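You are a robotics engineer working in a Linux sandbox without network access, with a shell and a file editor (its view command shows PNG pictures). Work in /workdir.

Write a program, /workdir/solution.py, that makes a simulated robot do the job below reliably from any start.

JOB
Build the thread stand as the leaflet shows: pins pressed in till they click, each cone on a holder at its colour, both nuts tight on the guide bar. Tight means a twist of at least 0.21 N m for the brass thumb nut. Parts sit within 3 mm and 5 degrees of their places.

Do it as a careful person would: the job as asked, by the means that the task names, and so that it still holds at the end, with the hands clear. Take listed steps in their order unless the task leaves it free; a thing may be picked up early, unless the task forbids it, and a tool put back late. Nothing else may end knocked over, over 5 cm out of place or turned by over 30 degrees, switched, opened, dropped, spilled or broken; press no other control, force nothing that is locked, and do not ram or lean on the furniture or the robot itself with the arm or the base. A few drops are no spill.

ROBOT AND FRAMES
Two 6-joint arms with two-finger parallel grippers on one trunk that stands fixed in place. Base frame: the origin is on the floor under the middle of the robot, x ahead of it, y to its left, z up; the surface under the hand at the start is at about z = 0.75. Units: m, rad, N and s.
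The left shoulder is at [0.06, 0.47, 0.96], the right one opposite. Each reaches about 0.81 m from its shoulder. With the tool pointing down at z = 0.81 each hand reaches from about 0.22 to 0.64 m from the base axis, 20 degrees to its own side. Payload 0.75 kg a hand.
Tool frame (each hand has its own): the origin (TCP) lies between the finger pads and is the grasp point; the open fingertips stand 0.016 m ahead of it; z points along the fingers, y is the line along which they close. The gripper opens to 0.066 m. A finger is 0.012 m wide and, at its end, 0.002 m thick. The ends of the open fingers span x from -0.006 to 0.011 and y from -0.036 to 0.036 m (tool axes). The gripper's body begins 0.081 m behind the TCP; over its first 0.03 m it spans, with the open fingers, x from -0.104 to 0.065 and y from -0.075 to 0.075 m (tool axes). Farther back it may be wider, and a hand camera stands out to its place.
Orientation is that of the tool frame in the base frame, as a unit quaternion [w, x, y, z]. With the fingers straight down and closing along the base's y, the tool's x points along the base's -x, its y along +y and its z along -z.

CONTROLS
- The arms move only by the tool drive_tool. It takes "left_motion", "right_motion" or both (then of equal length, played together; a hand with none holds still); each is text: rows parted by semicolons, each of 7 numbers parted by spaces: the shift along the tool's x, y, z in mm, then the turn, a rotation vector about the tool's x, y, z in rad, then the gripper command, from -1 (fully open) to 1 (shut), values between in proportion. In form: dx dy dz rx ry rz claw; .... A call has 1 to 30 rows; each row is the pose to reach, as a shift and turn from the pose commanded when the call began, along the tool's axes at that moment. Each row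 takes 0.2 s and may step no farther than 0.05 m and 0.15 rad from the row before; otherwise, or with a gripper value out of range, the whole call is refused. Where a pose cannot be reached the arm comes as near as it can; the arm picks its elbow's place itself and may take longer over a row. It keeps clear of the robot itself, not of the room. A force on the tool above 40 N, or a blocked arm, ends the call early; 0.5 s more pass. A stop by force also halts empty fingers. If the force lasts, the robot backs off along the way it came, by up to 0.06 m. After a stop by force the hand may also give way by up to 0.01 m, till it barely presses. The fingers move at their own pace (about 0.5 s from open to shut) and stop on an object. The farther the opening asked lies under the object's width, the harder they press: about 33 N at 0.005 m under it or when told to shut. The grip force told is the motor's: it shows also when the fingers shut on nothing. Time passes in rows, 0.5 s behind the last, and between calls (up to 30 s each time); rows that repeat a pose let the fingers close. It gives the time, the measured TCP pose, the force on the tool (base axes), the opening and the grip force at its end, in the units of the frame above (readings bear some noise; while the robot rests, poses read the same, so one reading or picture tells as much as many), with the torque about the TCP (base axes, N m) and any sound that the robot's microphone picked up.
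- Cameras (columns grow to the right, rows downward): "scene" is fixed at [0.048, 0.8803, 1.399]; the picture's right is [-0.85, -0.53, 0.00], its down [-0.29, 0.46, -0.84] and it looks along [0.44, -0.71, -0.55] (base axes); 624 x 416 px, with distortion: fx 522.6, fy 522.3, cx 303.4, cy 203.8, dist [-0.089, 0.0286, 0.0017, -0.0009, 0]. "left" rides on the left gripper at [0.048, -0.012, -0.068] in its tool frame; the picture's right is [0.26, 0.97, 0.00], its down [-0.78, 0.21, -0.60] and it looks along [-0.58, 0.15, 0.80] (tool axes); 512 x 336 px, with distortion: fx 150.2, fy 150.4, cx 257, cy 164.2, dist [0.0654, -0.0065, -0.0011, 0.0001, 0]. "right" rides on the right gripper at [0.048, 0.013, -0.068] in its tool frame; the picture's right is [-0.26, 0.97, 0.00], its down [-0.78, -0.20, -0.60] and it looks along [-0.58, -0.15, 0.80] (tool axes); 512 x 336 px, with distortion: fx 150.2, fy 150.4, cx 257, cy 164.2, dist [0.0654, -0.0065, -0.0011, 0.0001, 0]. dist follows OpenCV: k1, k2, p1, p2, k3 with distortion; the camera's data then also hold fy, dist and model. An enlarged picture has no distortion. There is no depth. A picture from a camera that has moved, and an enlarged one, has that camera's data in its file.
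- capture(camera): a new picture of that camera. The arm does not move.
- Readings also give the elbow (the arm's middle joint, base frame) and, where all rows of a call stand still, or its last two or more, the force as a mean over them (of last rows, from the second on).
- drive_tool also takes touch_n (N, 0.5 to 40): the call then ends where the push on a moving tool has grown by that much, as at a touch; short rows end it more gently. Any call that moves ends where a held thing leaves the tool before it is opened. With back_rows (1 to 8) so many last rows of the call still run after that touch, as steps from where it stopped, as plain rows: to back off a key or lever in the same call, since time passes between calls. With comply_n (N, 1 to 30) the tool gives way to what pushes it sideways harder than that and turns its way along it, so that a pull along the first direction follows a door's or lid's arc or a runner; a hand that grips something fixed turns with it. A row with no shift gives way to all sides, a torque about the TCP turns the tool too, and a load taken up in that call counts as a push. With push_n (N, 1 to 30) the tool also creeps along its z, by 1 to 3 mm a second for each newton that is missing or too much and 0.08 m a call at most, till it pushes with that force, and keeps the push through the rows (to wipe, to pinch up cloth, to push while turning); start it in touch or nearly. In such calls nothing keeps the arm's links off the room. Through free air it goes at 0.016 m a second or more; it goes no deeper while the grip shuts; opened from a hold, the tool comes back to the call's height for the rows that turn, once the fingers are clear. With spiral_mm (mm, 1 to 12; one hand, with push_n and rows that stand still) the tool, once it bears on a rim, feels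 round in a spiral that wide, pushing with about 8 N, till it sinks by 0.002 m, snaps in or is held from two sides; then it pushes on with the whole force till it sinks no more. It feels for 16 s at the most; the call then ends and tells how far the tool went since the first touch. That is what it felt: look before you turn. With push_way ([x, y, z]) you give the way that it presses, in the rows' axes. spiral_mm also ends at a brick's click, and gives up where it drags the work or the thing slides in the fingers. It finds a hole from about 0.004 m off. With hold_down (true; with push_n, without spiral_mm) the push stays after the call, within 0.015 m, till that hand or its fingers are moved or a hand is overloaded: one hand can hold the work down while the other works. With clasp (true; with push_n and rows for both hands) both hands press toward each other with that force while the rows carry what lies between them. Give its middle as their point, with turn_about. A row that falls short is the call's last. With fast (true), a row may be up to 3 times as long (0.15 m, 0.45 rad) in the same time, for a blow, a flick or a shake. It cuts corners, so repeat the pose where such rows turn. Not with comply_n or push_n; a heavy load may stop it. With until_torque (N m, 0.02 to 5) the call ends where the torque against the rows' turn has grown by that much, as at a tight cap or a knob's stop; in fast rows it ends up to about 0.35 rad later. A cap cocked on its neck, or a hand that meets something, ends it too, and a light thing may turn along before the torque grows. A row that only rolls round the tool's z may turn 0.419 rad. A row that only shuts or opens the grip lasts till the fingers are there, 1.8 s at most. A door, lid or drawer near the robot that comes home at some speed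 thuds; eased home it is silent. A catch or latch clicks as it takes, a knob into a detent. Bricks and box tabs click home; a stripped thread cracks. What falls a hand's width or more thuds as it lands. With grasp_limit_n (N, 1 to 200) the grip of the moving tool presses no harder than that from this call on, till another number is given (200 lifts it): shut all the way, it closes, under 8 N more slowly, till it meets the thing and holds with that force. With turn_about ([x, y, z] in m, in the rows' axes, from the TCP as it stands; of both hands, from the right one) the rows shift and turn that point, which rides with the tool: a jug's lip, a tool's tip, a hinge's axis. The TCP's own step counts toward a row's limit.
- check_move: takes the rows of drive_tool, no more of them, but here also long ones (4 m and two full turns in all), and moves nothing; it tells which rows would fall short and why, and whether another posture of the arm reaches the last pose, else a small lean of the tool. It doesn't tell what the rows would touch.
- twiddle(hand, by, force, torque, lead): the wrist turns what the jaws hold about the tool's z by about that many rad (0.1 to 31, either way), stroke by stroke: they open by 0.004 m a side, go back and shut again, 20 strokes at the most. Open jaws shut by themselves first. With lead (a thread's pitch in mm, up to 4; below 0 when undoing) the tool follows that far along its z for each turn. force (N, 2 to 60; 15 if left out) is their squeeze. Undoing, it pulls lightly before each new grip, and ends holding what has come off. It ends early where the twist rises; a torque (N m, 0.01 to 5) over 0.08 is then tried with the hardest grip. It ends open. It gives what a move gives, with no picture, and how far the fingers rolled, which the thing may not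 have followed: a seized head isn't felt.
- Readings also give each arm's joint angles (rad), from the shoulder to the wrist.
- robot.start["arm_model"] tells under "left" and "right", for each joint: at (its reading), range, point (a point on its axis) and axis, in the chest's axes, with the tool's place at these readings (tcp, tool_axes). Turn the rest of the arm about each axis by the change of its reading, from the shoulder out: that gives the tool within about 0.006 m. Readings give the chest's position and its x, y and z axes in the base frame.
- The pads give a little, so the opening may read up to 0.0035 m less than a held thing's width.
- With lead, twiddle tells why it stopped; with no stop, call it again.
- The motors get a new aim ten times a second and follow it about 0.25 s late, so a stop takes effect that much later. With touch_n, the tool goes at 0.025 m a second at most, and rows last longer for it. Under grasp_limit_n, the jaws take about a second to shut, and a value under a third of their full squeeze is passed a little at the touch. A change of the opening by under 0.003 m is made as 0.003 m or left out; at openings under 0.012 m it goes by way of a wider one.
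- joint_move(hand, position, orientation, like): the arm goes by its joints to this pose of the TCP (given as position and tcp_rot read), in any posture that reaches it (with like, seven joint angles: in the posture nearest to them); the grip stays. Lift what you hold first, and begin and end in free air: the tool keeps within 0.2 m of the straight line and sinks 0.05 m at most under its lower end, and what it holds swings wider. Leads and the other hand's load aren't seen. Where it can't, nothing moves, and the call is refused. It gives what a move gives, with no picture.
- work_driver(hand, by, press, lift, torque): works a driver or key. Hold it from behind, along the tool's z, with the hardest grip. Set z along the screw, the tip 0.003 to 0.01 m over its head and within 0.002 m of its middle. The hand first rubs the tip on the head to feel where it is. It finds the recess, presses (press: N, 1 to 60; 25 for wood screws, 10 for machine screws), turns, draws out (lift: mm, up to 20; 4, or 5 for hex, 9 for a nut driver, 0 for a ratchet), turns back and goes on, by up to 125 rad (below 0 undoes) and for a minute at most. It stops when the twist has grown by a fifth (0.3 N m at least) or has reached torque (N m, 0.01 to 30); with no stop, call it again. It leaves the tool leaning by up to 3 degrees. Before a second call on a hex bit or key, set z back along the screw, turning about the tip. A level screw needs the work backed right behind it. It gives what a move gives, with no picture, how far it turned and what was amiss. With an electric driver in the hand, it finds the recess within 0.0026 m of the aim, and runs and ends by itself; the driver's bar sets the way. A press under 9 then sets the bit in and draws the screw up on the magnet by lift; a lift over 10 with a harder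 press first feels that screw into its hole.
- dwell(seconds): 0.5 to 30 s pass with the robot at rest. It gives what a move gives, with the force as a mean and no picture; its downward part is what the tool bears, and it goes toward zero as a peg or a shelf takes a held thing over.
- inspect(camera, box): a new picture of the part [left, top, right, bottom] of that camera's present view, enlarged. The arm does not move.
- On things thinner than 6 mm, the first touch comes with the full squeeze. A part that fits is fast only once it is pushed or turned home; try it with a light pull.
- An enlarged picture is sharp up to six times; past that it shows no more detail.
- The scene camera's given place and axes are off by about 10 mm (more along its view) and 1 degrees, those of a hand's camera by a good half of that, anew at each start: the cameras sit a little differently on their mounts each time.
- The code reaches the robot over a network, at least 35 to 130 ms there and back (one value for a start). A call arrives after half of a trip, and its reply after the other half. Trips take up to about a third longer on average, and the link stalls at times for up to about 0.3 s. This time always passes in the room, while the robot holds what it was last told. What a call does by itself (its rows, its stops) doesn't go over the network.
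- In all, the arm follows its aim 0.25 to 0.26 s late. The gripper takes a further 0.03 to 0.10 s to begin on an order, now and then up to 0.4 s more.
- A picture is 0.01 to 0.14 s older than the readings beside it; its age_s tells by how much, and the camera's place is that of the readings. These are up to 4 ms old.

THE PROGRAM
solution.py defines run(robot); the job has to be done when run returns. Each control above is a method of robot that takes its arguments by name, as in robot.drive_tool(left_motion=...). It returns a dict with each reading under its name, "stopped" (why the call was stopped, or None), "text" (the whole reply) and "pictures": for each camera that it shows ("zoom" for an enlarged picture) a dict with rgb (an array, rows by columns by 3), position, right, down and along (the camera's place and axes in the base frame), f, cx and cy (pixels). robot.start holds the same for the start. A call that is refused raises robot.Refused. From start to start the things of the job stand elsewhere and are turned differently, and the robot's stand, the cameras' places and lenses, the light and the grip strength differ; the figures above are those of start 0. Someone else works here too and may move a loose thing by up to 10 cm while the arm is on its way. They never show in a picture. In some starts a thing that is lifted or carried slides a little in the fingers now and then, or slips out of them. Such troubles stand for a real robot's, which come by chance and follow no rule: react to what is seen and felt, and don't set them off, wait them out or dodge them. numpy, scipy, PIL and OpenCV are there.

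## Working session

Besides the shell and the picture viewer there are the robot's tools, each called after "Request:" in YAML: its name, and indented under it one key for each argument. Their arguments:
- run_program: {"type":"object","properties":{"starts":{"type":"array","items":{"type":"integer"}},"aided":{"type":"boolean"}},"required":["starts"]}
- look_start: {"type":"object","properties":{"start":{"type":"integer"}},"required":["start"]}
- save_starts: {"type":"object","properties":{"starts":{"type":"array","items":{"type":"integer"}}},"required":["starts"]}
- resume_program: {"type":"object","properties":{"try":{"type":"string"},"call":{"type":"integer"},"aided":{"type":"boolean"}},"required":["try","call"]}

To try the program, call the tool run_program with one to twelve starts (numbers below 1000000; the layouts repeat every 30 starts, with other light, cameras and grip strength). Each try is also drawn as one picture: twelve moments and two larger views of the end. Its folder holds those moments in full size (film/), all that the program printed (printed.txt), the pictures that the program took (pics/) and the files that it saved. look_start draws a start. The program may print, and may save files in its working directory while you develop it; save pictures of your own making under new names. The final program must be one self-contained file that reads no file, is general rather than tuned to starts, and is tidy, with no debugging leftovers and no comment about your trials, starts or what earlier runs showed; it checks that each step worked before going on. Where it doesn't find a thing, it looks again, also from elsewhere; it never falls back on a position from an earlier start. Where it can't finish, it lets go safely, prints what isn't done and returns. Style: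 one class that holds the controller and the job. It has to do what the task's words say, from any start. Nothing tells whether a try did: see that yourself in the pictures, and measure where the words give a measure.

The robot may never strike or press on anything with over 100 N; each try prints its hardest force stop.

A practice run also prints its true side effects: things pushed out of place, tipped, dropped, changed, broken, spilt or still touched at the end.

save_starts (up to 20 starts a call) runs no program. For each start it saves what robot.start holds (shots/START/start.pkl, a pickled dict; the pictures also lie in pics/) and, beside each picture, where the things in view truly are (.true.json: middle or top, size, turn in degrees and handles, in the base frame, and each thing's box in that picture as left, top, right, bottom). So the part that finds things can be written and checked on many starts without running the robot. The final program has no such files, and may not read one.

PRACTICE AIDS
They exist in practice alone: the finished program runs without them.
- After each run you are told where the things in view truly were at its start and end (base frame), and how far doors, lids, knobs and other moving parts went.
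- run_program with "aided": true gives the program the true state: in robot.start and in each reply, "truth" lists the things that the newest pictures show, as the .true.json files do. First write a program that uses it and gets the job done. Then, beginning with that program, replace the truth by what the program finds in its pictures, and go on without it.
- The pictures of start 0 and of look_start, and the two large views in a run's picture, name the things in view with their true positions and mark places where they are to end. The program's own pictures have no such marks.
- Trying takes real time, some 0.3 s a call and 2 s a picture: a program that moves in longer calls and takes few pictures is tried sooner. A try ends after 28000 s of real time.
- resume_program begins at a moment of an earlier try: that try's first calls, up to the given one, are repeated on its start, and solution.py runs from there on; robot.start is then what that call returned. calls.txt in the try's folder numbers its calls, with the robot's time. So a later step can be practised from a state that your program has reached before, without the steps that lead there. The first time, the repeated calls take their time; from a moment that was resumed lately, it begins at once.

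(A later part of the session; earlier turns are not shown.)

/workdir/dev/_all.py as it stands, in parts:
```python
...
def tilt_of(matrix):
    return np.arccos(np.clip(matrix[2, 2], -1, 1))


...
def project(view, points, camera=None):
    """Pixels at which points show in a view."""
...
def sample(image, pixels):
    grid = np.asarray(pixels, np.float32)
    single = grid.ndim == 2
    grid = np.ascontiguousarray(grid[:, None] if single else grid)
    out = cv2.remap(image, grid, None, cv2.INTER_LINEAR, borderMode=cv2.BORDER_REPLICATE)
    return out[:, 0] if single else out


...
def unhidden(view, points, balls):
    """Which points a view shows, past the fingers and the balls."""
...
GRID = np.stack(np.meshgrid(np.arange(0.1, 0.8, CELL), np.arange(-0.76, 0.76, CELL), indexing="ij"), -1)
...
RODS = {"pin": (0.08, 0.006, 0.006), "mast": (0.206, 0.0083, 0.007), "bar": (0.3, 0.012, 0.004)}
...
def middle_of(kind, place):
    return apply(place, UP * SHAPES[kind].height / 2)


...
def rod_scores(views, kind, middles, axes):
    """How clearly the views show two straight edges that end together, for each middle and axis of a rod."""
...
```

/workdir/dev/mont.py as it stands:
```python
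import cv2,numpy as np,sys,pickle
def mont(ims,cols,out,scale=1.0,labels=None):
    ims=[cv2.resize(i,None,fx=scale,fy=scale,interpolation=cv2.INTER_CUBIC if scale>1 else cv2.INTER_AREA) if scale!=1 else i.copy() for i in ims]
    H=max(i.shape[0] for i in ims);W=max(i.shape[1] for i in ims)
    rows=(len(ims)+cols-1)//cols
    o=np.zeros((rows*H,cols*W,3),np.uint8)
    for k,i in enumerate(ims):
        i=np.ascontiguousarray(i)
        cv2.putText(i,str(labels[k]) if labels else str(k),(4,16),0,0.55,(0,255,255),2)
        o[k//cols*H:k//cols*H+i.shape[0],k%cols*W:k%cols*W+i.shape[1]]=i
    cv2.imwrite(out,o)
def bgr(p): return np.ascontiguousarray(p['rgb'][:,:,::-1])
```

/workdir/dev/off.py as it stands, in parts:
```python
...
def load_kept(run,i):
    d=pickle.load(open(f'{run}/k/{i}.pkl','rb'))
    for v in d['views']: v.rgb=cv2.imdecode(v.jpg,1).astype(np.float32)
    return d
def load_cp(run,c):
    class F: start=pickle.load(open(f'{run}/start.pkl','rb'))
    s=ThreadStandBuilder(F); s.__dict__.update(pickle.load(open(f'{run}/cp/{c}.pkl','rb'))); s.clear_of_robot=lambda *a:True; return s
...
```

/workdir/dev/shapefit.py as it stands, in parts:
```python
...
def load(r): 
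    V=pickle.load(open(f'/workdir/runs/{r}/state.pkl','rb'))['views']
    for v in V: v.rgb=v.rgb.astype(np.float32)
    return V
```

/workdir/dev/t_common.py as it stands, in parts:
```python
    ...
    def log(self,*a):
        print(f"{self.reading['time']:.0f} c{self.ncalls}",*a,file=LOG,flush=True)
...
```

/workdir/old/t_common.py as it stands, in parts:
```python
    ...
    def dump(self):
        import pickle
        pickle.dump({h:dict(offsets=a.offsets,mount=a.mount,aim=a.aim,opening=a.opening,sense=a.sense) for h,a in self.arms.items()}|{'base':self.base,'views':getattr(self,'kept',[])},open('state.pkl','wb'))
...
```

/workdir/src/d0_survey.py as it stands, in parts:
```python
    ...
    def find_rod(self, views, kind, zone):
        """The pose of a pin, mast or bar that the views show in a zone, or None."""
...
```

```bash
cd /workdir && awk '$1>=528' runs/060_start120/log.txt | grep -v 'press \|base n' | cut -c1-160 | grep -v 'travel.*1.0[0-9]*\]' | head -60
```

```text
528 c269     travel left [0.318 0.097 0.896] [22 2 0] err [-0.6 0.7 1.5] [-0.0 0.1 0.1] F [4 -6 -0] gap 0.0321
528 c271       #72 pin [348.8 116.5 768.1] ax [-53.0 -21.8] yaw 22 sh 0.37 mv [-10.6 3.5 -4.9]
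528 c271       #73 pin [350.1 118.5 763.7] ax [-48.8 -29.5] yaw -157 sh 0.32 mv [-9.3 5.4 -9.3]
528 c271       #74 pin [276.2 80.5 772.3] ax [51.5 25.0] yaw 27 sh 0.33 mv [-8.9 -2.9 1.5]
528 c271   LOSE pin grey None [359.4 113.1 773.0] ax [-53.2 -21.3] yaw 22
528 c271 !! Setback a pin is not where it was
530 c272     grip [316.7 97.2 896.7] F [5 -6 -1] gap 0.0519
532 c273     move err [-0.8 -0.0 0.1] [-0.2 0.1 -0.1] F [1 -1 -3] gap 0.0519
534 c274     grip [316.2 96.7 977.5] F [0 -1 -3] gap 0.0659
546 c282       #75 pin [347.7 114.3 761.9] ax [-0.5 0.2] yaw 91 sh 0.29 mv [0.3 -1.4 3.9]
546 c282       #76 pin [356.7 112.5 772.5] ax [-53.2 -21.3] yaw 22 sh 0.17 mv [-2.7 -0.5 -0.5]
546 c282   FIND pin 77 None
555 c283     grip [380.0 164.8 1017.2] F [-1 0 0] gap 0.0659
573 c292       #78 pin [347.8 114.5 759.9] ax [0.0 0.0] yaw 91 sh 0.22 mv [0.4 -1.2 1.9]
573 c292       #79 pin [350.2 115.9 771.8] ax [-53.5 -20.4] yaw 22 sh 0.32 mv [-9.2 2.8 -1.2]
573 c292   FIND pin 80 None
583 c293     grip [496.4 203.4 1020.9] F [-4 1 -1] gap 0.0659
601 c302       #81 pin [347.1 115.3 758.0] ax [-0.2 0.1] yaw 91 sh 0.11 mv [-0.2 -0.4 -0.0]
601 c302       #82 pin [360.5 113.4 773.2] ax [-53.1 -21.4] yaw 22 sh 0.37 mv [1.1 0.3 0.2]
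601 c302   FIND pin 83 None
610 c303     grip [367.5 -422.3 1079.0] F [0 0 -0] gap 0.0659
628 c312       #84 pin [347.9 116.5 765.7] ax [0.0 0.2] yaw 91 sh 0.21 mv [0.5 0.8 7.7]
628 c312       #85 pin [347.7 109.5 771.8] ax [-53.2 -21.3] yaw 22 sh 0.10 mv [-11.7 -3.6 -1.2]
628 c312   FIND pin 86 None
637 c313     grip [369.3 420.4 1081.4] F [1 -1 -1] gap 0.0659
656 c322       #87 pin [347.4 115.7 757.9] ax [-0.1 0.2] yaw 91 sh 0.00 mv [0.0 -0.0 -0.1]
656 c322       #88 pin [359.4 113.1 773.0] ax [-53.2 -21.3] yaw 21 sh 0.00 mv [0.0 0.0 0.0]
656 c322   FIND pin 89 None
664 c323     grip [369.0 -421.9 1079.9] F [2 -0 0] gap 0.0659
682 c332       #90 pin [347.4 115.7 757.9] ax [-0.1 0.2] yaw 91 sh 0.00 mv [0.0 -0.0 -0.1]
682 c332       #91 pin [359.4 113.1 773.0] ax [-53.2 -21.3] yaw 21 sh 0.00 mv [0.0 0.0 0.0]
682 c332   FIND pin 92 [549.4 -258.6 757.0] ax [12.1 56.0] yaw 78
682 c332 ADVANCE pin 2
682 c332  LEG pin [549.4 -258.6 757.0] ax [12.1 56.0] yaw 78 cost 17.9 right grasp 42 [78 0 0] to None [350.0 -530.0 756.0] ax [57.3 0.0] yaw 0
692 c333     travel right [0.558 -0.218 0.896] [78 0 0] err [-1.7 -0.4 -0.1] [-0.3 0.1 0.0] F [-12 -6 -2] gap 0.0321
692 c335       #93 pin [552.6 -244.5 757.6] ax [12.6 55.9] yaw 77 sh 0.58 mv [3.1 14.1 0.6]
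692 c335       #94 pin [563.2 -256.6 756.2] ax [3.2 57.1] yaw 89 sh 0.49 mv [13.8 2.0 -0.8]
692 c335       #95 pin [567.2 -178.0 758.9] ax [-12.2 -56.0] yaw 89 sh 0.60 mv [0.9 2.5 1.6]
694 c336     move err [0.3 -0.0 0.3] [-0.1 0.1 -0.1] F [-10 -5 1] gap 0.0321
694 c337       #96 pin [552.9 -242.5 755.4] ax [12.7 55.9] yaw 74 sh 0.48 mv [0.3 2.1 -2.2]
694 c337       #97 pin [552.1 -245.6 756.2] ax [12.5 55.8] yaw 84 sh 0.53 mv [-0.5 -1.1 -1.4]
694 c337       #98 pin [569.6 -166.7 761.6] ax [-12.3 -55.8] yaw -106 sh 0.64 mv [-0.5 -0.2 3.7]
694 c337 !! Setback a pin lies otherwise than it seemed
696 c338     grip [563.0 -202.6 819.2] F [-9 -5 1] gap 0.0519
698 c339     move err [-0.3 0.5 -0.5] [0.3 0.1 -0.3] F [1 0 -5] gap 0.0519
698 c339 ADVANCE pin 2
698 c339  LEG pin [569.6 -166.7 761.6] ax [-12.3 -55.8] yaw 78 cost 8.4 right grasp 57 [-102 -38 -0] to 2 [347.4 115.7 756.0] ax [-0.1 0.2] yaw 16
710 c341     travel right [0.544 -0.281 0.896] [-102 -38 -0] err [0.7 -0.6 -0.1] [0.3 0.1 0.1] F [1 1 2] gap 0.0321
710 c343       #99 pin [571.4 -172.5 765.7] ax [-12.7 -55.7] yaw 77 sh 0.61 mv [1.8 -5.8 4.1]
710 c343       #100 pin [571.7 -172.5 766.9] ax [-13.1 -55.2] yaw 74 sh 0.65 mv [2.1 -5.8 5.3]
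710 c343       #101 pin [555.2 -241.2 759.3] ax [12.5 55.6] yaw 79 sh 0.66 mv [2.8 3.5 3.1]
710 c343 !! Setback the right arm does not reach [ 0.557 -0.229  0.839]
712 c344     grip [544.5 -282.1 894.5] F [2 0 2] gap 0.0519
714 c345     move err [0.3 -1.4 1.6] [-0.1 -0.2 -0.2] F [-1 0 -3] gap 0.0519
714 c345 ADVANCE pin 2
714 c345  LEG pin [555.2 -241.2 759.3] ax [12.5 55.6] yaw 79 cost 20.0 right grasp 42 [77 -6 -0] to None [350.0 -530.0 756.0] ax [57.3 0.0] yaw 0
726 c347     travel right [0.553 -0.199 0.896] [77 -6 -0] err [-0.4 0.8 -0.4] [-0.0 0.1 0.2] F [-4 -2 2] gap 0.0321
726 c349       #102 pin [554.5 -232.8 756.4] ax [13.3 55.4] yaw 79 sh 0.57 mv [-0.7 8.4 -2.9]
726 c349       #103 pin [553.6 -233.7 763.9] ax [13.6 54.2] yaw 76 sh 0.55 mv [-1.6 7.5 4.6]
726 c349       #104 pin [570.3 -166.0 748.9] ax [-12.1 -55.8] yaw -129 sh 0.62 mv [-2.3 -2.4 -2.0]
```

```bash
cd /workdir && cat > /tmp/gather.py <<'E'
import sys,time,re; sys.path.insert(0,'/workdir/dev')
import off
from off import *
F=off.fit_shape; R=[]
def fs(*a): f=F(*a); R.append(f); return f
off.fit_shape=fs
T59=np.array([(0.322,0.099,0.772),(0.478,0.052,0.756),(0.415,-0.014,0.756),(0.491,-0.061,0.756)])
jobs=[]
for run,ns in (('runs/059_start120',(23,31,35,68,71,77)),('runs/060_start120',(80,83,86,89,92))):
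    cps=[int(l.split()[0]) for l in open(run+'/cp/index')]
    for m in re.finditer(r'c(\d+)   FIND pin (\d+)',open(run+'/log.txt').read()):
        c,n=int(m[1]),int(m[2])
        if n in ns: jobs.append((run,n,max(x for x in cps if x<c-5),'pin',T59))
for n,c,kind in ((22,99,'pin'),(26,131,'pin'),(30,163,'pin'),(34,194,'pin'),(42,257,'pin'),(45,289,'mast'),(48,320,'mast'),(22,99,'mast'),(26,131,'mast'),(34,194,'mast'),(38,225,'pin')): jobs.append(('runs/058_start120',n,c,kind,None))
out=[]
for run,n,c,kind,T in jobs:
    s=load_cp(run,c); d=load_kept(run,n); R.clear()
    if T is None:
        T=np.array(list({tuple(x['centre']) for t_ in d['truth'] for x in t_ or [] if kind in x['name']})+[(9,9,9)]); d['zone']=s.zone&(np.linalg.norm(GRID-d['spot'][:2],axis=2)<0.135)
    s.parts=[p for p in s.parts if p.pose is not None and not (p.kind=='pin' and tilt_of(p.pose)>0.5)]
    s.find_rod(d['views'],kind,d['zone']&ndimage.binary_erosion(s.zone,iterations=8)); R.sort(key=lambda f:-f.share); seen=[]
    for f in R:
        mm=middle_of(kind,f.pose)
        if f.share>0.5 and all(np.linalg.norm(mm-o)>0.012 for o in seen): seen.append(mm); out.append((run,n,kind,f.pose,f.share,np.linalg.norm(T-mm,axis=1).min()))
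pickle.dump(out,open('/tmp/rods.pkl','wb'))
E
python3 /tmp/gather.py; cat > /tmp/a.py <<'E'
import sys; sys.path.insert(0,'/workdir/dev')
from off import *
def ends(views,kind,P):
    L=RODS[kind][0]; m=middle_of(kind,P); out=[]
    for way in (-1,1):
        pts=m+way*P[:3,2]*(L/2+np.array([-0.026,-0.02,-0.014,-0.008,-0.003,0.005,0.008,0.011,0.014]))[:,None]; r=[]
        for v in views:
            if unhidden(v,pts,()).all():
                c=sample(cv2.GaussianBlur(v.rgb,(0,0),2),project(v,pts)); r.append(np.linalg.norm(np.median(c[:5],0)-np.median(c[5:],0))/v.white.mean())
        out.append(np.median(r) if r else np.nan)
    return out
last=None
for run,n,kind,P,sh,err in sorted(pickle.load(open('/tmp/rods.pkl','rb')),key=lambda r:(r[5]>0.012,-r[4])):
    d=load_kept(run,n); e=ends(d['views'],kind,P); m=middle_of(kind,P)
    if err<0.012 or sh>0.56: print(f'{run[5:8]}/{n} {kind} {err*1000:.0f} sh {sh:.2f} ends {e[0]:.2f} {e[1]:.2f} rs {rod_scores(d["views"],kind,m[None],P[None,:3,2])[0]:.2f} t{np.degrees(tilt_of(P)):.0f}',np.round(m[:2]*1000).astype(int))
E
python3 /tmp/a.py
```

```text
058/30 pin 3 sh 0.90 ends 0.16 0.34 rs 0.63 t0 [373 168]
058/45 mast 3 sh 0.85 ends 1.08 0.58 rs 0.58 t90 [388  10]
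058/48 mast 12 sh 0.79 ends 0.62 0.05 rs 0.38 t94 [ 370 -339]
059/23 pin 1 sh 0.78 ends 0.27 0.25 rs 0.76 t89 [322  99]
059/31 pin 1 sh 0.75 ends 0.17 0.33 rs 0.65 t90 [322  98]
058/26 pin 2 sh 0.73 ends 0.76 0.72 rs 0.36 t91 [413 -24]
059/35 pin 2 sh 0.73 ends 0.84 0.70 rs 0.47 t89 [415 -12]
058/34 pin 3 sh 0.72 ends 0.79 0.65 rs 0.44 t90 [413 -25]
058/26 pin 2 sh 0.70 ends 0.44 0.69 rs 0.61 t73 [428  -5]
060/80 pin 5 sh 0.69 ends 0.21 0.21 rs 0.55 t89 [477  51]
059/31 pin 9 sh 0.69 ends 0.76 0.74 rs 0.47 t91 [412 -13]
060/86 pin 9 sh 0.68 ends 0.50 0.25 rs 0.42 t76 [413 -11]
058/42 pin 3 sh 0.67 ends 1.01 0.70 rs 0.42 t87 [414 -23]
058/42 pin 7 sh 0.65 ends 0.12 0.26 rs 0.21 t87 [ 537 -104]
059/71 pin 6 sh 0.65 ends 0.33 0.17 rs 0.45 t90 [475  57]
059/31 pin 2 sh 0.65 ends 0.46 0.46 rs 0.50 t89 [478  54]
058/22 pin 6 sh 0.65 ends 0.30 0.50 rs 0.39 t79 [419 -23]
059/35 pin 4 sh 0.65 ends 0.20 0.73 rs 0.58 t86 [488 -63]
059/35 pin 3 sh 0.64 ends 0.22 0.27 rs 0.58 t90 [480  50]
058/34 pin 2 sh 0.64 ends 0.68 0.72 rs 0.77 t89 [301 -10]
058/22 pin 9 sh 0.64 ends 0.41 0.39 rs 0.50 t90 [409 -24]
060/92 pin 3 sh 0.64 ends 0.17 0.42 rs 0.52 t86 [491 -63]
060/80 pin 10 sh 0.61 ends 0.15 0.82 rs 0.29 t79 [418  -5]
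058/42 pin 10 sh 0.58 ends nan 0.09 rs 0.53 t90 [303   2]
059/35 pin 12 sh 0.56 ends 0.39 0.80 rs 0.47 t71 [410 -14]
058/42 pin 12 sh 0.56 ends 0.61 0.78 rs 0.54 t101 [411 -33]
058/34 pin 11 sh 0.53 ends 0.40 0.71 rs 0.34 t92 [309   1]
060/83 pin 95 sh 0.90 ends 0.30 0.44 rs 0.58 t0 [347 188]
058/45 mast 19 sh 0.82 ends 0.06 0.39 rs 0.57 t90 [385 -10]
058/48 mast 23 sh 0.74 ends 0.07 0.15 rs 0.47 t89 [ 377 -320]
059/71 pin 14 sh 0.68 ends 0.90 0.49 rs 0.29 t91 [411  -6]
060/92 pin 154 sh 0.66 ends 0.34 0.02 rs 0.41 t89 [ 563 -198]
058/48 mast 36 sh 0.66 ends 0.27 0.04 rs 0.44 t90 [ 383 -308]
060/92 pin 159 sh 0.65 ends 0.03 0.32 rs 0.38 t87 [ 605 -172]
058/22 mast 180 sh 0.63 ends 0.16 nan rs 0.34 t90 [ 316 -206]
058/45 mast 226 sh 0.63 ends 0.18 0.93 rs 0.43 t90 [ 317 -205]
059/71 pin 19 sh 0.61 ends 0.34 0.09 rs 0.05 t88 [485  69]
058/22 mast 353 sh 0.60 ends 0.01 0.37 rs 0.18 t89 [411  19]
060/80 pin 19 sh 0.60 ends 0.30 0.13 rs 0.03 t95 [486  69]
060/86 pin 20 sh 0.60 ends 0.52 0.41 rs 0.27 t99 [407 -16]
058/26 mast 444 sh 0.60 ends 0.01 0.34 rs -0.13 t90 [404 115]
059/35 pin 16 sh 0.59 ends 0.08 0.26 rs 0.33 t97 [483  67]
058/22 mast 194 sh 0.59 ends nan 0.79 rs 0.34 t90 [ 316 -185]
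059/77 pin 17 sh 0.59 ends 0.52 0.58 rs 0.35 t67 [410  -3]
059/71 pin 26 sh 0.58 ends 0.16 0.03 rs 0.03 t82 [421  11]
059/68 pin 15 sh 0.58 ends 0.27 0.84 rs 0.36 t102 [407 -13]
058/48 mast 103 sh 0.58 ends nan 0.14 rs 0.27 t91 [322 -69]
058/48 mast 117 sh 0.57 ends 0.69 nan rs 0.26 t90 [302 -69]
059/31 pin 16 sh 0.57 ends 0.30 0.42 rs 0.62 t91 [328 114]
060/92 pin 174 sh 0.57 ends 0.29 0.17 rs 0.40 t82 [ 608 -189]
058/34 pin 17 sh 0.57 ends 0.52 0.44 rs 0.42 t109 [408 -31]
060/92 pin 163 sh 0.57 ends 0.25 0.30 rs 0.44 t93 [ 585 -194]
059/68 pin 114 sh 0.57 ends 0.38 0.87 rs 0.42 t86 [356 207]
060/92 pin 165 sh 0.56 ends 0.31 0.20 rs 0.36 t88 [ 595 -189]
058/38 pin 132 sh 0.56 ends 0.07 0.71 rs 0.06 t90 [ 297 -139]
058/22 pin 16 sh 0.56 ends 0.31 0.43 rs 0.34 t70 [415 -11]
058/45 mast 27 sh 0.56 ends 0.35 0.11 rs 0.45 t91 [410  17]
```

```bash
cd /workdir && wc -l src/*.py && cat mk.sh && cat src/a1_head.py && cat src/a4_maps.py
```

```text
   270 src/a1_head.py
   218 src/a2_shapes.py
   105 src/a3_space.py
   200 src/a4_maps.py
   252 src/b_arm.py
   252 src/c_plan.py
   251 src/d0_survey.py
   415 src/d_handle.py
   118 src/e_base.py
   124 src/f_job.py
  2205 total
#!/bin/bash
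# usage: mk.sh dev/eN.py ["python settings"]
cd /workdir; (cat $(ls src/*.py | grep -v '/z') dev/t_common.py; echo "$2"; cat $1 dev/t_run.py) > solution.py; python3 dev/lint.py solution.py
"""Builds the thread stand of the leaflet with two arms, guided by the hand cameras.

Poses are 4 x 4 matrices in the robot's base frame, lengths are in metres.
"""
from contextlib import suppress
from itertools import product
from types import SimpleNamespace

import cv2
import numpy as np
from scipy import ndimage
from scipy.optimize import least_squares
from scipy.spatial.distance import cdist
from scipy.spatial.transform import Rotation

HANDS = ("left", "right")
TABLE = 0.75
UP = np.array([0.0, 0.0, 1.0])
DOWN = np.diag([-1.0, 1.0, -1.0])
OPEN = 0.066
SAFE_HEIGHT = 0.878

# The twist to be read at the wrist for a tight nut: 0.21 N m, and a margin for the joint's friction.
# Below FREE, a nut still runs freely.
TIGHT, FREE = 0.32, 0.07

# The arms: readings of the six real joints, and how far each trails its aim
# (rad per N m of weight; rad of friction; rad of friction per N m).
JOINTS = [0, 1, 3, 4, 5, 6]
SAG = np.array([0, 2.55, 2.6, 18, 10, 0]) / 1000
FRICTION = np.array([2.5, 3.2, 3.2, 3.0, 3.6, 3.3]) / 1000
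LOAD_FRICTION = np.array([0, 1.5, 1.6, 5, 6, 0]) / 1000
UPPER_ARM, FOREARM, HAND_LENGTH = 0.306, 0.3, 0.2

# Corners of a finger in the tool's frame (mm), y counted from its gripping face.
FINGER = [(x, y, z) for z, half, thick in ((17, 7.5, 4), (-20, 14, 18), (-45, 20, 39), (-62, 22, 39))
          for x in (-half, half) for y in (-0.5, thick)]

# The stand's base, in its own frame: x along it, z up from the table.
PLATE = np.array([0.155, 0.067, 0.016])
HOLES = np.array([[x, -0.013, 0.016] for x in (-0.108, -0.036, 0.036, 0.108)])
MARKS = HOLES * [1, 0, 1] + [0, -0.056, 0]
SOCKETS = np.array([[x, 0.047, 0.056] for x in (-0.135, 0.135)])

# Where the foot of each part is to end, in the base's frame and in the leaflet's order.
SEATS = {"pin": HOLES - UP * 0.010, "holder": HOLES, "cone": HOLES + UP * 0.004, "mast": SOCKETS - UP * 0.04,
         "bar": SOCKETS.mean(0, keepdims=True) + UP * 0.146, "nut": SOCKETS + UP * 0.154}

# Ways to hold each kind of part, the best first: the height above its foot in mm, the lean of the fingers
# from its axis in degrees and, for a hold with the fingertips, how many mm the tool stays back.
# ROLLS are sideways leans that a hold may have besides. SHIFTS are further holds that only serve to
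# turn a fallen part over, and TURNS the tilts at which it is let go on the table meanwhile.
HOLDS = {"pin": [(64, 20), (64, 10), (64, 30), (60, 38), (55, 46), (50, 56, 12)],
         "holder": [(34, lean) for lean in (5, -5, 15, 25, 35, 45)],
         "cone": [(84, lean) for lean in (5, -5, 15, 25, 35, 45)],
         "mast": [(137, 15), (138, 5), (132, 23), (124, 30)],
         "bar": [(13, lean) for lean in (0, 10, 20, 30, 40)] + [(17, 0), (17, 15)],
         "nut": [(21, lean) for lean in (0, 10, 20, 30, 40)],
         "socket": [(-9, lean) for lean in (10, 0, 20, 30, 40, 48)]}
ROLLS = {"bar": (8, -8, 16, -16)}
SHIFTS = {kind: [(height, lean * way, back) for lean in leans for way in (1, -1)] for kind, height, back, leans in (
    ("pin", 42, 12, (70, 90, 110)), ("holder", 34, 0, (65, 77, 88, 105, 125)), ("cone", 72, 0, (45, 55, 65, 80, 97, 115, 130)),
    ("mast", 95, 11, (48, 56, 72, 90, 110)), ("nut", 12, 11, (50, 57, 75, 100, 138, 146, 170)))}
TURNS = {"pin": (90,), "holder": (33, 110), "cone": (96.7,), "mast": (90,), "bar": (), "nut": (20, 104)}

# spins: in how many turns a part is the same; width: what the fingers hold; opening: their gap round it;
# rise: the lift that frees it; depth: how far it slides into its seat; sure: the share of its edges
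# that a picture of it shows at least; play: how far it may turn between the pads.
KINDS = {name: SimpleNamespace(**dict(zip("spins width opening rise depth sure play".split(), row))) for name, *row in (
    ("pin", 24, 0.012, 0.032, 0.04, 0.010, 0.45, 0.02),
    ("holder", 24, 0.033, 0.056, 0.03, 0.070, 0.62, 0.04),
    ("cone", 24, 0.044, 0.064, 0.03, 0.066, 0.55, 0.04),
    ("mast", 4, 0.014, 0.036, 0.055, 0.040, 0.42, 0.008),
    ("bar", 2, 0.024, 0.036, 0.03, 0.020, 0.55, 0.02),
    ("nut", 24, 0.027, 0.046, 0.03, 0.012, 0.6, 0.04),
    ("socket", 4, 0.028, 0.054, 0.04, 0.0, 0.0, 0.0))}

# Level offsets that cover a widening disc evenly, for seeking a hole.
SPIRAL = np.array([[np.cos(2.4 * k), np.sin(2.4 * k), 0] for k in range(24)]) * np.sqrt(np.arange(24))[:, None]


def rotation(vector):
    return cv2.Rodrigues(np.array(vector, float))[0]


def rotvec(matrix):
    return Rotation.from_matrix(matrix[:3, :3]).as_rotvec()


def pose(rot=np.eye(3), place=(0, 0, 0)):
    out = np.eye(4)
    out[:3, :3], out[:3, 3] = rot, place
    return out


def from_twist(six):
    return pose(rotation(six[3:6]), six[:3])


def to_twist(matrix):
    return np.r_[matrix[:3, 3], rotvec(matrix)]


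def inverse(matrix):
    return pose(matrix[:3, :3].T, -matrix[:3, :3].T @ matrix[:3, 3])


def apply(matrix, points):
    return np.asarray(points) @ matrix[:3, :3].T + matrix[:3, 3]


def shifted(matrix, shift):
    return pose(matrix[:3, :3], matrix[:3, 3] + shift)


def flat_pose(x, y, yaw, z=TABLE):
    return pose(rotation(UP * yaw), (x, y, z))


def heading(matrix):
    return np.arctan2(matrix[1, 0], matrix[0, 0])


def wrap(angle):
    return (angle + np.pi) % (2 * np.pi) - np.pi


def unit(vector):
    return vector / (np.linalg.norm(vector, axis=-1, keepdims=True) + 1e-12)


def square_up(matrix):
    u, _, vt = np.linalg.svd(matrix)
    return u @ vt


def hand_rotation(yaw, pitch=0.0):
    """Fingers down, the camera looking towards yaw, the fingers leaning that way by pitch."""
    return rotation(UP * yaw) @ rotation([0, -pitch, 0]) @ DOWN


def along_axis(axis):
    """The rotation that has its z along an axis and its y level."""
    return rotation(UP * np.arctan2(axis[1], axis[0])) @ rotation([0, np.arccos(np.clip(axis[2], -1, 1)), 0])


def flattened(matrix):
    return flat_pose(*matrix[:2, 3], heading(matrix))


def tilt_of(matrix):
    return np.arccos(np.clip(matrix[2, 2], -1, 1))


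def blend(a, b, t):
    """The pose a share t of the way from a to b."""
    turn = rotvec(b[:3, :3] @ a[:3, :3].T)
    return pose(rotation(turn * t) @ a[:3, :3], a[:3, 3] + t * (b[:3, 3] - a[:3, 3]))


def project(view, points, camera=None):
    """Pixels at which points show in a view."""
    local = apply(inverse(view.pose if camera is None else camera), points)
    depth = np.maximum(local[..., 2], 1e-4)
    x, y = local[..., 0] / depth, local[..., 1] / depth
    k1, k2, p1, p2 = view.dist[:4]
    r2 = np.minimum(x * x + y * y, 5)
    gain = 1 + k1 * r2 + k2 * r2 * r2
    return np.stack([view.f * (x * gain + 2 * p1 * x * y + p2 * (r2 + 2 * x * x)) + view.cx,
                     view.fy * (y * gain + p1 * (r2 + 2 * y * y) + 2 * p2 * x * y) + view.cy], -1)


def rays(view, pixels):
    lens = np.array([[view.f, 0, view.cx], [0, view.fy, view.cy], [0, 0, 1]])
    flat = cv2.undistortPointsIter(np.array(pixels, float).reshape(-1, 1, 2), lens, view.dist,
                                   None, None, (3, 30, 1e-8))[:, 0]
    return unit(np.c_[flat, np.ones(len(flat))]) @ view.pose[:3, :3].T


def on_level(view, pixels, z):
    """Where the rays through pixels meet the level z."""
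    way, eye = rays(view, pixels), view.pose[:3, 3]
    return eye + way * ((z - eye[2]) / np.minimum(way[:, 2], -1e-3))[:, None]


def in_picture(view, pixels, margin=3):
    size = np.array(view.rgb.shape[1::-1])
    return ((pixels > margin) & (pixels < size - 1 - margin)).all(-1)


def sample(image, pixels):
    grid = np.asarray(pixels, np.float32)
    single = grid.ndim == 2
    grid = np.ascontiguousarray(grid[:, None] if single else grid)
    out = cv2.remap(image, grid, None, cv2.INTER_LINEAR, borderMode=cv2.BORDER_REPLICATE)
    return out[:, 0] if single else out


def line_edge(a, b, count, margin=0.12):
    """An edge is an array of rows: a point on it and its direction there."""
    a, b = np.array(a, float), np.array(b, float)
    share = np.linspace(margin, 1 - margin, count)[:, None]
    return np.c_[a + (b - a) * share, np.tile(unit(b - a), (count, 1))]


def box_edge(centre, half, counts, sense=1, margin=0.15):
    """A level rectangle; with sense 1 its inside lies to the left, seen from above."""
    corners = np.array(centre) + np.array([[-1, -1, 0], [1, -1, 0], [1, 1, 0], [-1, 1, 0]]) * [*half[:2], 0]
    sides = [line_edge(corners[i], corners[(i + 1) % 4], counts[i % 2], margin) for i in range(4)]
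    return np.vstack(sides) * [1, 1, 1, sense, sense, sense]


def ring_edge(centre, radius, count, sense=1):
    """A level circle; with sense 1 its inside lies to the left, seen from above."""
    angle = np.arange(count) * 2 * np.pi / count
    out = np.c_[np.cos(angle), np.sin(angle), 0 * angle]
    return np.c_[np.array(centre) + radius * out, sense * np.cross(UP, out)]


def moved_edge(matrix, edge):
    return np.c_[apply(matrix, edge[:, :3]), edge[:, 3:] @ matrix[:3, :3].T]


def edge_pixels(view, edge, camera=None):
    """An edge's pixels, and its normals there, which point to its left."""
    pixels = project(view, edge[:, :3], camera)
    along = unit(project(view, edge[:, :3] + 1e-4 * edge[:, 3:], camera) - pixels)
    return pixels, np.c_[along[:, 1], -along[:, 0]]


def find_steps(image, pixels, normals, reach):
    """The steepest rise of the image along each normal (of a colour image: its steepest change)."""
    offsets = np.arange(-reach - 2, reach + 2.01, 0.5)
    along = np.c_[-normals[:, 1], normals[:, 0]]
    grid = pixels[:, None] + normals[:, None] * offsets[None, :, None]
    profile = sum(sample(image, grid + k * along[:, None]) for k in (-1, 0, 1)) / 3
    slope = 2 * ndimage.gaussian_filter1d(profile, 1.6, axis=1, order=1)
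    if slope.ndim == 3:
        slope = np.linalg.norm(slope, axis=2)
    peak = np.zeros(slope.shape, bool)
    peak[:, 4:-4] = (slope[:, 4:-4] >= slope[:, 3:-5]) & (slope[:, 4:-4] >= slope[:, 5:-3])
    score = np.maximum(slope, 0) * peak * np.exp(-0.5 * (offsets / reach) ** 2)
    best = np.clip(score.argmax(1), 1, len(offsets) - 2)
    row = np.arange(len(pixels))
    before, top, after = slope[row, best - 1], slope[row, best], slope[row, best + 1]
    strength = top * (score[row, best] > 0)
    fine = np.clip(0.25 * (before - after) / np.minimum(before - 2 * top + after, -1e-6), -0.5, 0.5)
    return pixels + normals * (offsets[best] + fine)[:, None], strength


def base_edges():
    """The edges of the base, with its light faces to their left."""
    edges = [box_edge((0, 0, PLATE[2]), PLATE, (30, 14), margin=0.04)]
    edges += [box_edge(mark, (0.01985, 0.00685), (6, 4), -1) for mark in MARKS]
    edges += [ring_edge(hole, 0.0036, 16, -1) for hole in HOLES]
    for socket in SOCKETS:
        edges += [box_edge(socket, (0.014, 0.014), (7, 7)), box_edge(socket, (0.0073, 0.0073), (5, 5), -1)]
    return np.vstack(edges)


BASE_EDGES = base_edges()


class Unfinished(Exception):
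    """A step of the job could not be done."""


class Setback(Unfinished):
    """A step went wrong in a way that another try may put right."""



# -------------------------------------------------------------------- colours, and the table from above

# Log ratios of red and of blue to green, against white.
TINTS = {"red": (1.05, 0.06), "yellow": (0.12, -0.95), "green": (-0.8, -0.45), "blue": (-0.44, 0.6),
         "cloth": (0.17, 0.56), "wood": (0.16, -0.27), "grey": (-0.02, 0.03)}
THREADS = ("red", "yellow", "green", "blue")

CELL = 0.004
GRID = np.stack(np.meshgrid(np.arange(0.1, 0.8, CELL), np.arange(-0.76, 0.76, CELL), indexing="ij"), -1)

# What flat things look like from above: colour, weight, middle and half sizes of a patch in mm.
BASE_PATCHES = [("white", 4.5, 0, 0, 155, 67), ("white", -4, 0, 0, 171, 83)]
BASE_PATCHES += [(colour, 0.5, *mark[:2] * 1000, 20, 7) for colour, mark in zip(THREADS, MARKS)]
BOARD_PATCHES = [("wood", 5.2, -1, 57, 154, 80), ("wood", -5, -1, 57, 170, 96), ("grey", 0.5, 0, 0, 150, 12)]
LEAFLET_PATCHES = [("white", 1, 30, 0, 30, 210), ("grey", 0.8, 30, 0, 30, 210), ("cloth", -1, 30, 0, 30, 210),
                   ("white", -1, -12, 0, 12, 210), ("cloth", 0.5, -12, 0, 12, 210), ("cloth", 0.4, 15, -235, 15, 20)]

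# Where the parts on the right-hand board are delivered, in mm in the board's frame.
DELIVERED = {"pin": [(x, 106, 10) for x in (-131, -86, -41, 4)], "mast": [(65, 106, 8), (129, 106, 8)],
             "bar": [(0, 0, 18)], "nut": [(-45, 53, 8), (15, 53, 8)]}

# The tilts from upright, in degrees, at which a part may rest.
RESTS = {"cone": (0, 96.7, 53), "holder": (0, 110, 180), "nut": (0, 53, 90, 180)}

# The long parts: length, half width and half thickness.
RODS = {"pin": (0.08, 0.006, 0.006), "mast": (0.206, 0.0083, 0.007), "bar": (0.3, 0.012, 0.004)}


def tint(rgb):
    level = np.log(rgb + 6)
    return level[..., [0, 2]] - level[..., [1]]


def colour_mask(view, name):
    """The pixels of a view that have one of the TINTS, or are white."""
    if not hasattr(view, "colours"):
        smooth = cv2.GaussianBlur(view.rgb, (0, 0), 0.8)
        apart = cdist((tint(smooth) - tint(view.white)).reshape(-1, 2), list(TINTS.values()))
        names = np.array([*TINTS, "white"])
        nearest = apart.argmin(1).reshape(smooth.shape[:2])
        nearest[(names[nearest] == "grey") & (smooth.mean(2) > 0.68 * view.white.mean())] = len(TINTS)
        view.colours = {name: (nearest == k).astype(np.float32) for k, name in enumerate(names)}
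    return view.colours[name]


def colour_at(views, name, points):
    """For each view and point: how far the point shows a colour, nan where it is not seen."""
    flat, shares = points.reshape(-1, 3), []
    for view in views:
        seen, share = unhidden(view, flat, ()), np.full(len(flat), np.nan)
        share[seen] = ndimage.map_coordinates(colour_mask(view, name), project(view, flat[seen])[:, ::-1].T, order=1)
        shares.append(share.reshape(points.shape[:-1]))
    return np.array(shares)


def seen_mean(shares, axis=0, unseen=0.0):
    count = np.isfinite(shares).sum(axis)
    return np.where(count > 0, np.nansum(shares, axis) / np.maximum(count, 1), unseen)


def level_grid(z):
    return np.dstack([GRID, np.full(GRID.shape[:2], z)])


def map_at(values, spots, order=1):
    """What a map of the GRID holds at some spots."""
    return ndimage.map_coordinates(values, np.moveaxis((spots - GRID[0, 0]) / CELL, -1, 0), order=order, mode="nearest")


def least_room(room, places, outline, radii=0):
    """For each place (x, y, yaw) of an outline of points or balls, the least that a map of the GRID holds along it."""
    return (map_at(room, spots_on(places, outline)) - radii).min(1) - CELL / 2


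def match_flat(views, patches, z, yaws):
    """Where a flat thing at the level z matches the views best: the score, and its pose on the table."""
    maps = {name: seen_mean(colour_at(views, name, level_grid(z))).astype(np.float32)
            for name in {patch[0] for patch in patches}}
    half = max(int((np.hypot(abs(x) + dx, abs(y) + dy)) / 1000 / CELL) for _, _, x, y, dx, dy in patches) + 1
    window = (np.indices((2 * half + 1,) * 2).transpose(1, 2, 0) - half) * CELL * 1000
    best = -np.inf, None
    for yaw in yaws:
        local, kernels = window @ rotation(UP * yaw)[:2, :2], dict.fromkeys(maps, 0)
        for name, weight, *box in patches:
            cover = np.clip((box[2:] - np.abs(local - box[:2])) / (CELL * 1000) + 0.5, 0, 1).prod(2)
            kernels[name] = kernels[name] + weight * cover / cover.sum()
        score = sum(cv2.filter2D(maps[name], -1, kernels[name].astype(np.float32), borderType=cv2.BORDER_CONSTANT)
                    for name in maps)
        if score.max() > best[0]:
            best = score.max(), flat_pose(*GRID.reshape(-1, 2)[score.argmax()], yaw)
    return best


def resting(kind, tilt, yaw, middle=(0, 0), level=TABLE):
    """The pose of a part on a level, with its top tilted towards yaw and its middle over a point."""
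    shape, rot = SHAPES[kind], rotation(UP * yaw) @ rotation([0, np.radians(tilt), 0])
    return pose(rot, [*(middle - rot[:2, 2] * shape.height / 2), level - (shape.grid @ rot[2]).min()])


def middle_of(kind, place):
    return apply(place, UP * SHAPES[kind].height / 2)


def outline_scores(views, kind, colour, middles, axes):
    """How well a colour fills the outline of a part, and no more, for each of its middles and axes."""
    shape = SHAPES[kind]
    z = np.linspace(0.15, 0.85, 4) * shape.height
    radius, spine = np.interp(z, shape.z, shape.half_x)[:, None], axes[:, None] * (z - shape.height / 2)[:, None]
    total, weights = 0, 0.5
    for view in views:
        sight = middles - view.pose[:3, 3]
        side = unit(np.cross(axes, sight))[:, None]
        along, facing = np.cross(unit(sight), side[:, 0])[:, None], np.abs((unit(sight) * axes).sum(1))[:, None, None]
        ends = [[-1], [1]] * (axes[:, None] * shape.height / 2 + along * (facing * radius[[0, -1]] + 0.007))
        points = [spine + side * offset for offset in (0.65 * radius, -0.65 * radius, radius + 0.007, -radius - 0.007)]
        shares = colour_at([view], colour, middles[:, None] + np.hstack([*points, ends]))[0]
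        weight = np.isfinite(shares).mean(1) ** 4 * (0.35 / np.linalg.norm(sight, axis=1)) ** 2
        total = total + weight * (seen_mean(shares[:, :8], 1) - seen_mean(shares[:, 8:], 1))
        weights = weights + weight
    return total / weights


def search_part(views, kind, colour, zone, levels):
    """Scores and poses at which a part may rest within a zone of the GRID, the best first."""
    cells = np.dstack([GRID, np.maximum(levels, TABLE + 0.004)])[zone & (np.indices(zone.shape).sum(0) % 2 == 0)]
    places = []
    for tilt in RESTS[kind]:
        turns = [resting(kind, tilt, yaw, level=0) for yaw in np.arange(16 if tilt % 180 else 1) * np.pi / 8]
        shares = seen_mean(colour_at(views, colour, cells + middle_of(kind, turns[0])))
        for cell in cells[np.argsort(-shares)[:min((shares > 0.4).sum(), 2000 if len(turns) == 1 else 250)]]:
            places += [shifted(turn, cell) for turn in turns]
    if not places:
        return []
    middles = np.array([middle_of(kind, place) for place in places])
    scores = outline_scores(views, kind, colour, middles, np.array(places)[:, :3, 2])
    return [(scores[k], places[k]) for k in np.argsort(-scores) if scores[k] > 0.2]


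def settled(kind, place):
    """A fitted pose without the turns that the part's shape or its rest on a level leaves no room for."""
    if tilt_of(place) < 0.05:
        return flat_pose(*place[:2, 3], heading(place) if KINDS[kind].spins < 24 else 0, place[2, 3])
    if KINDS[kind].spins < 24:
        return place
    return pose(along_axis(place[:3, 2]), place[:3, 3])


def edge_misses(view, pixels, along):
    """How many pixels it is from each pixel to an edge that runs in the direction along."""
    maps, (column, row) = edge_distances(view), np.moveaxis((pixels + 0.5).astype(int), -1, 0)
    way = np.round(np.arctan2(along[..., 0], -along[..., 1]) * 8 / np.pi).astype(int) % 8
    return maps[way, row.clip(0, maps.shape[1] - 1), column.clip(0, maps.shape[2] - 1)]


def rod_scores(views, kind, middles, axes):
    """How clearly the views show two straight edges that end together, for each middle and axis of a rod."""
    length, half_width, _ = RODS[kind]
    spine = middles[:, None] + axes[:, None] * length * np.r_[np.linspace(-0.35, 0.35, 6), -0.7, -0.58, 0.58, 0.7][:, None]
    total, weights = 0, 1.0
    for view in views:
        sight = middles - view.pose[:3, 3]
        side, pixel = np.cross(axes, unit(sight)), np.linalg.norm(sight, axis=1)[:, None] / view.f
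        sides = [project(view, spine + way * half_width * unit(side)[:, None]) for way in (1, -1)]
        found = np.clip([1.4 - edge_misses(view, at, at[:, [3]] - at[:, [2]]) * pixel / 0.003 for at in sides], 0, 1)
        ground = sum(colour_at([view], name, spine[:, :6])[0] for name in ("cloth", "wood"))
        within = seen_mean(found[..., :6].mean(0) * (1 - 0.7 * (1 - axes[:, [2]]) * ground), 1)
        weight = np.isfinite(ground).mean(1) * np.linalg.norm(side, axis=1)
        total = total + weight * (within - 0.7 * found[..., 6:].mean((0, 2)))
        weights = weights + weight
    return total / weights


def search_rod(views, kind, zone, levels):
    """Middles and axes at which a long part may stand or lie within a zone of the GRID, the best first."""
    (length, _, half_thickness), spots, rows = RODS[kind], GRID[zone], np.arange(zone.sum())
    middles, axes = [np.c_[spots, levels[zone] + length / 2]], [np.tile(UP, (len(spots), 1))]
    reach = np.linspace(0.05, 0.45, 5) * length
    for yaw in np.arange(0, np.pi, 0.009 / length):
        way = np.array([np.cos(yaw), np.sin(yaw)])
        behind, ahead = (map_at(levels, spots[:, None] + sense * reach[:, None] * way, 0) for sense in (-1, 1))
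        slopes = (ahead[:, None] - behind[..., None]) / (reach + reach[:, None])
        heights = (behind[..., None] + slopes * reach[:, None]).reshape(len(spots), -1)
        rest = heights.argmax(1)
        middles.append(np.c_[spots, heights[rows, rest] + half_thickness])
        axes.append(unit(np.c_[np.tile(way, (len(spots), 1)), slopes.reshape(len(spots), -1)[rows, rest]]))
    best = np.argsort(-np.concatenate([rod_scores(views, kind, *batch) for batch in zip(middles, axes)]))[:1500]
    return zip(np.vstack(middles)[best], np.vstack(axes)[best])


def rod_poses(kind, middle, axis):
    """The poses that a long part may have about a middle and an axis."""
    if kind == "bar":
        turns = [(0, -np.pi / 2, 0)]
    elif axis[2] < 0.9:
        turns = [(0, 0, 0), (0, np.pi, 0)]
    else:
        turns = [UP * spin for spin in ((0, 0.52, 1.05) if kind == "mast" else (0,))]
    return [pose(along_axis(axis), middle) @ pose(rotation(turn)) @ pose(place=-UP * SHAPES[kind].height / 2) for turn in turns]
```

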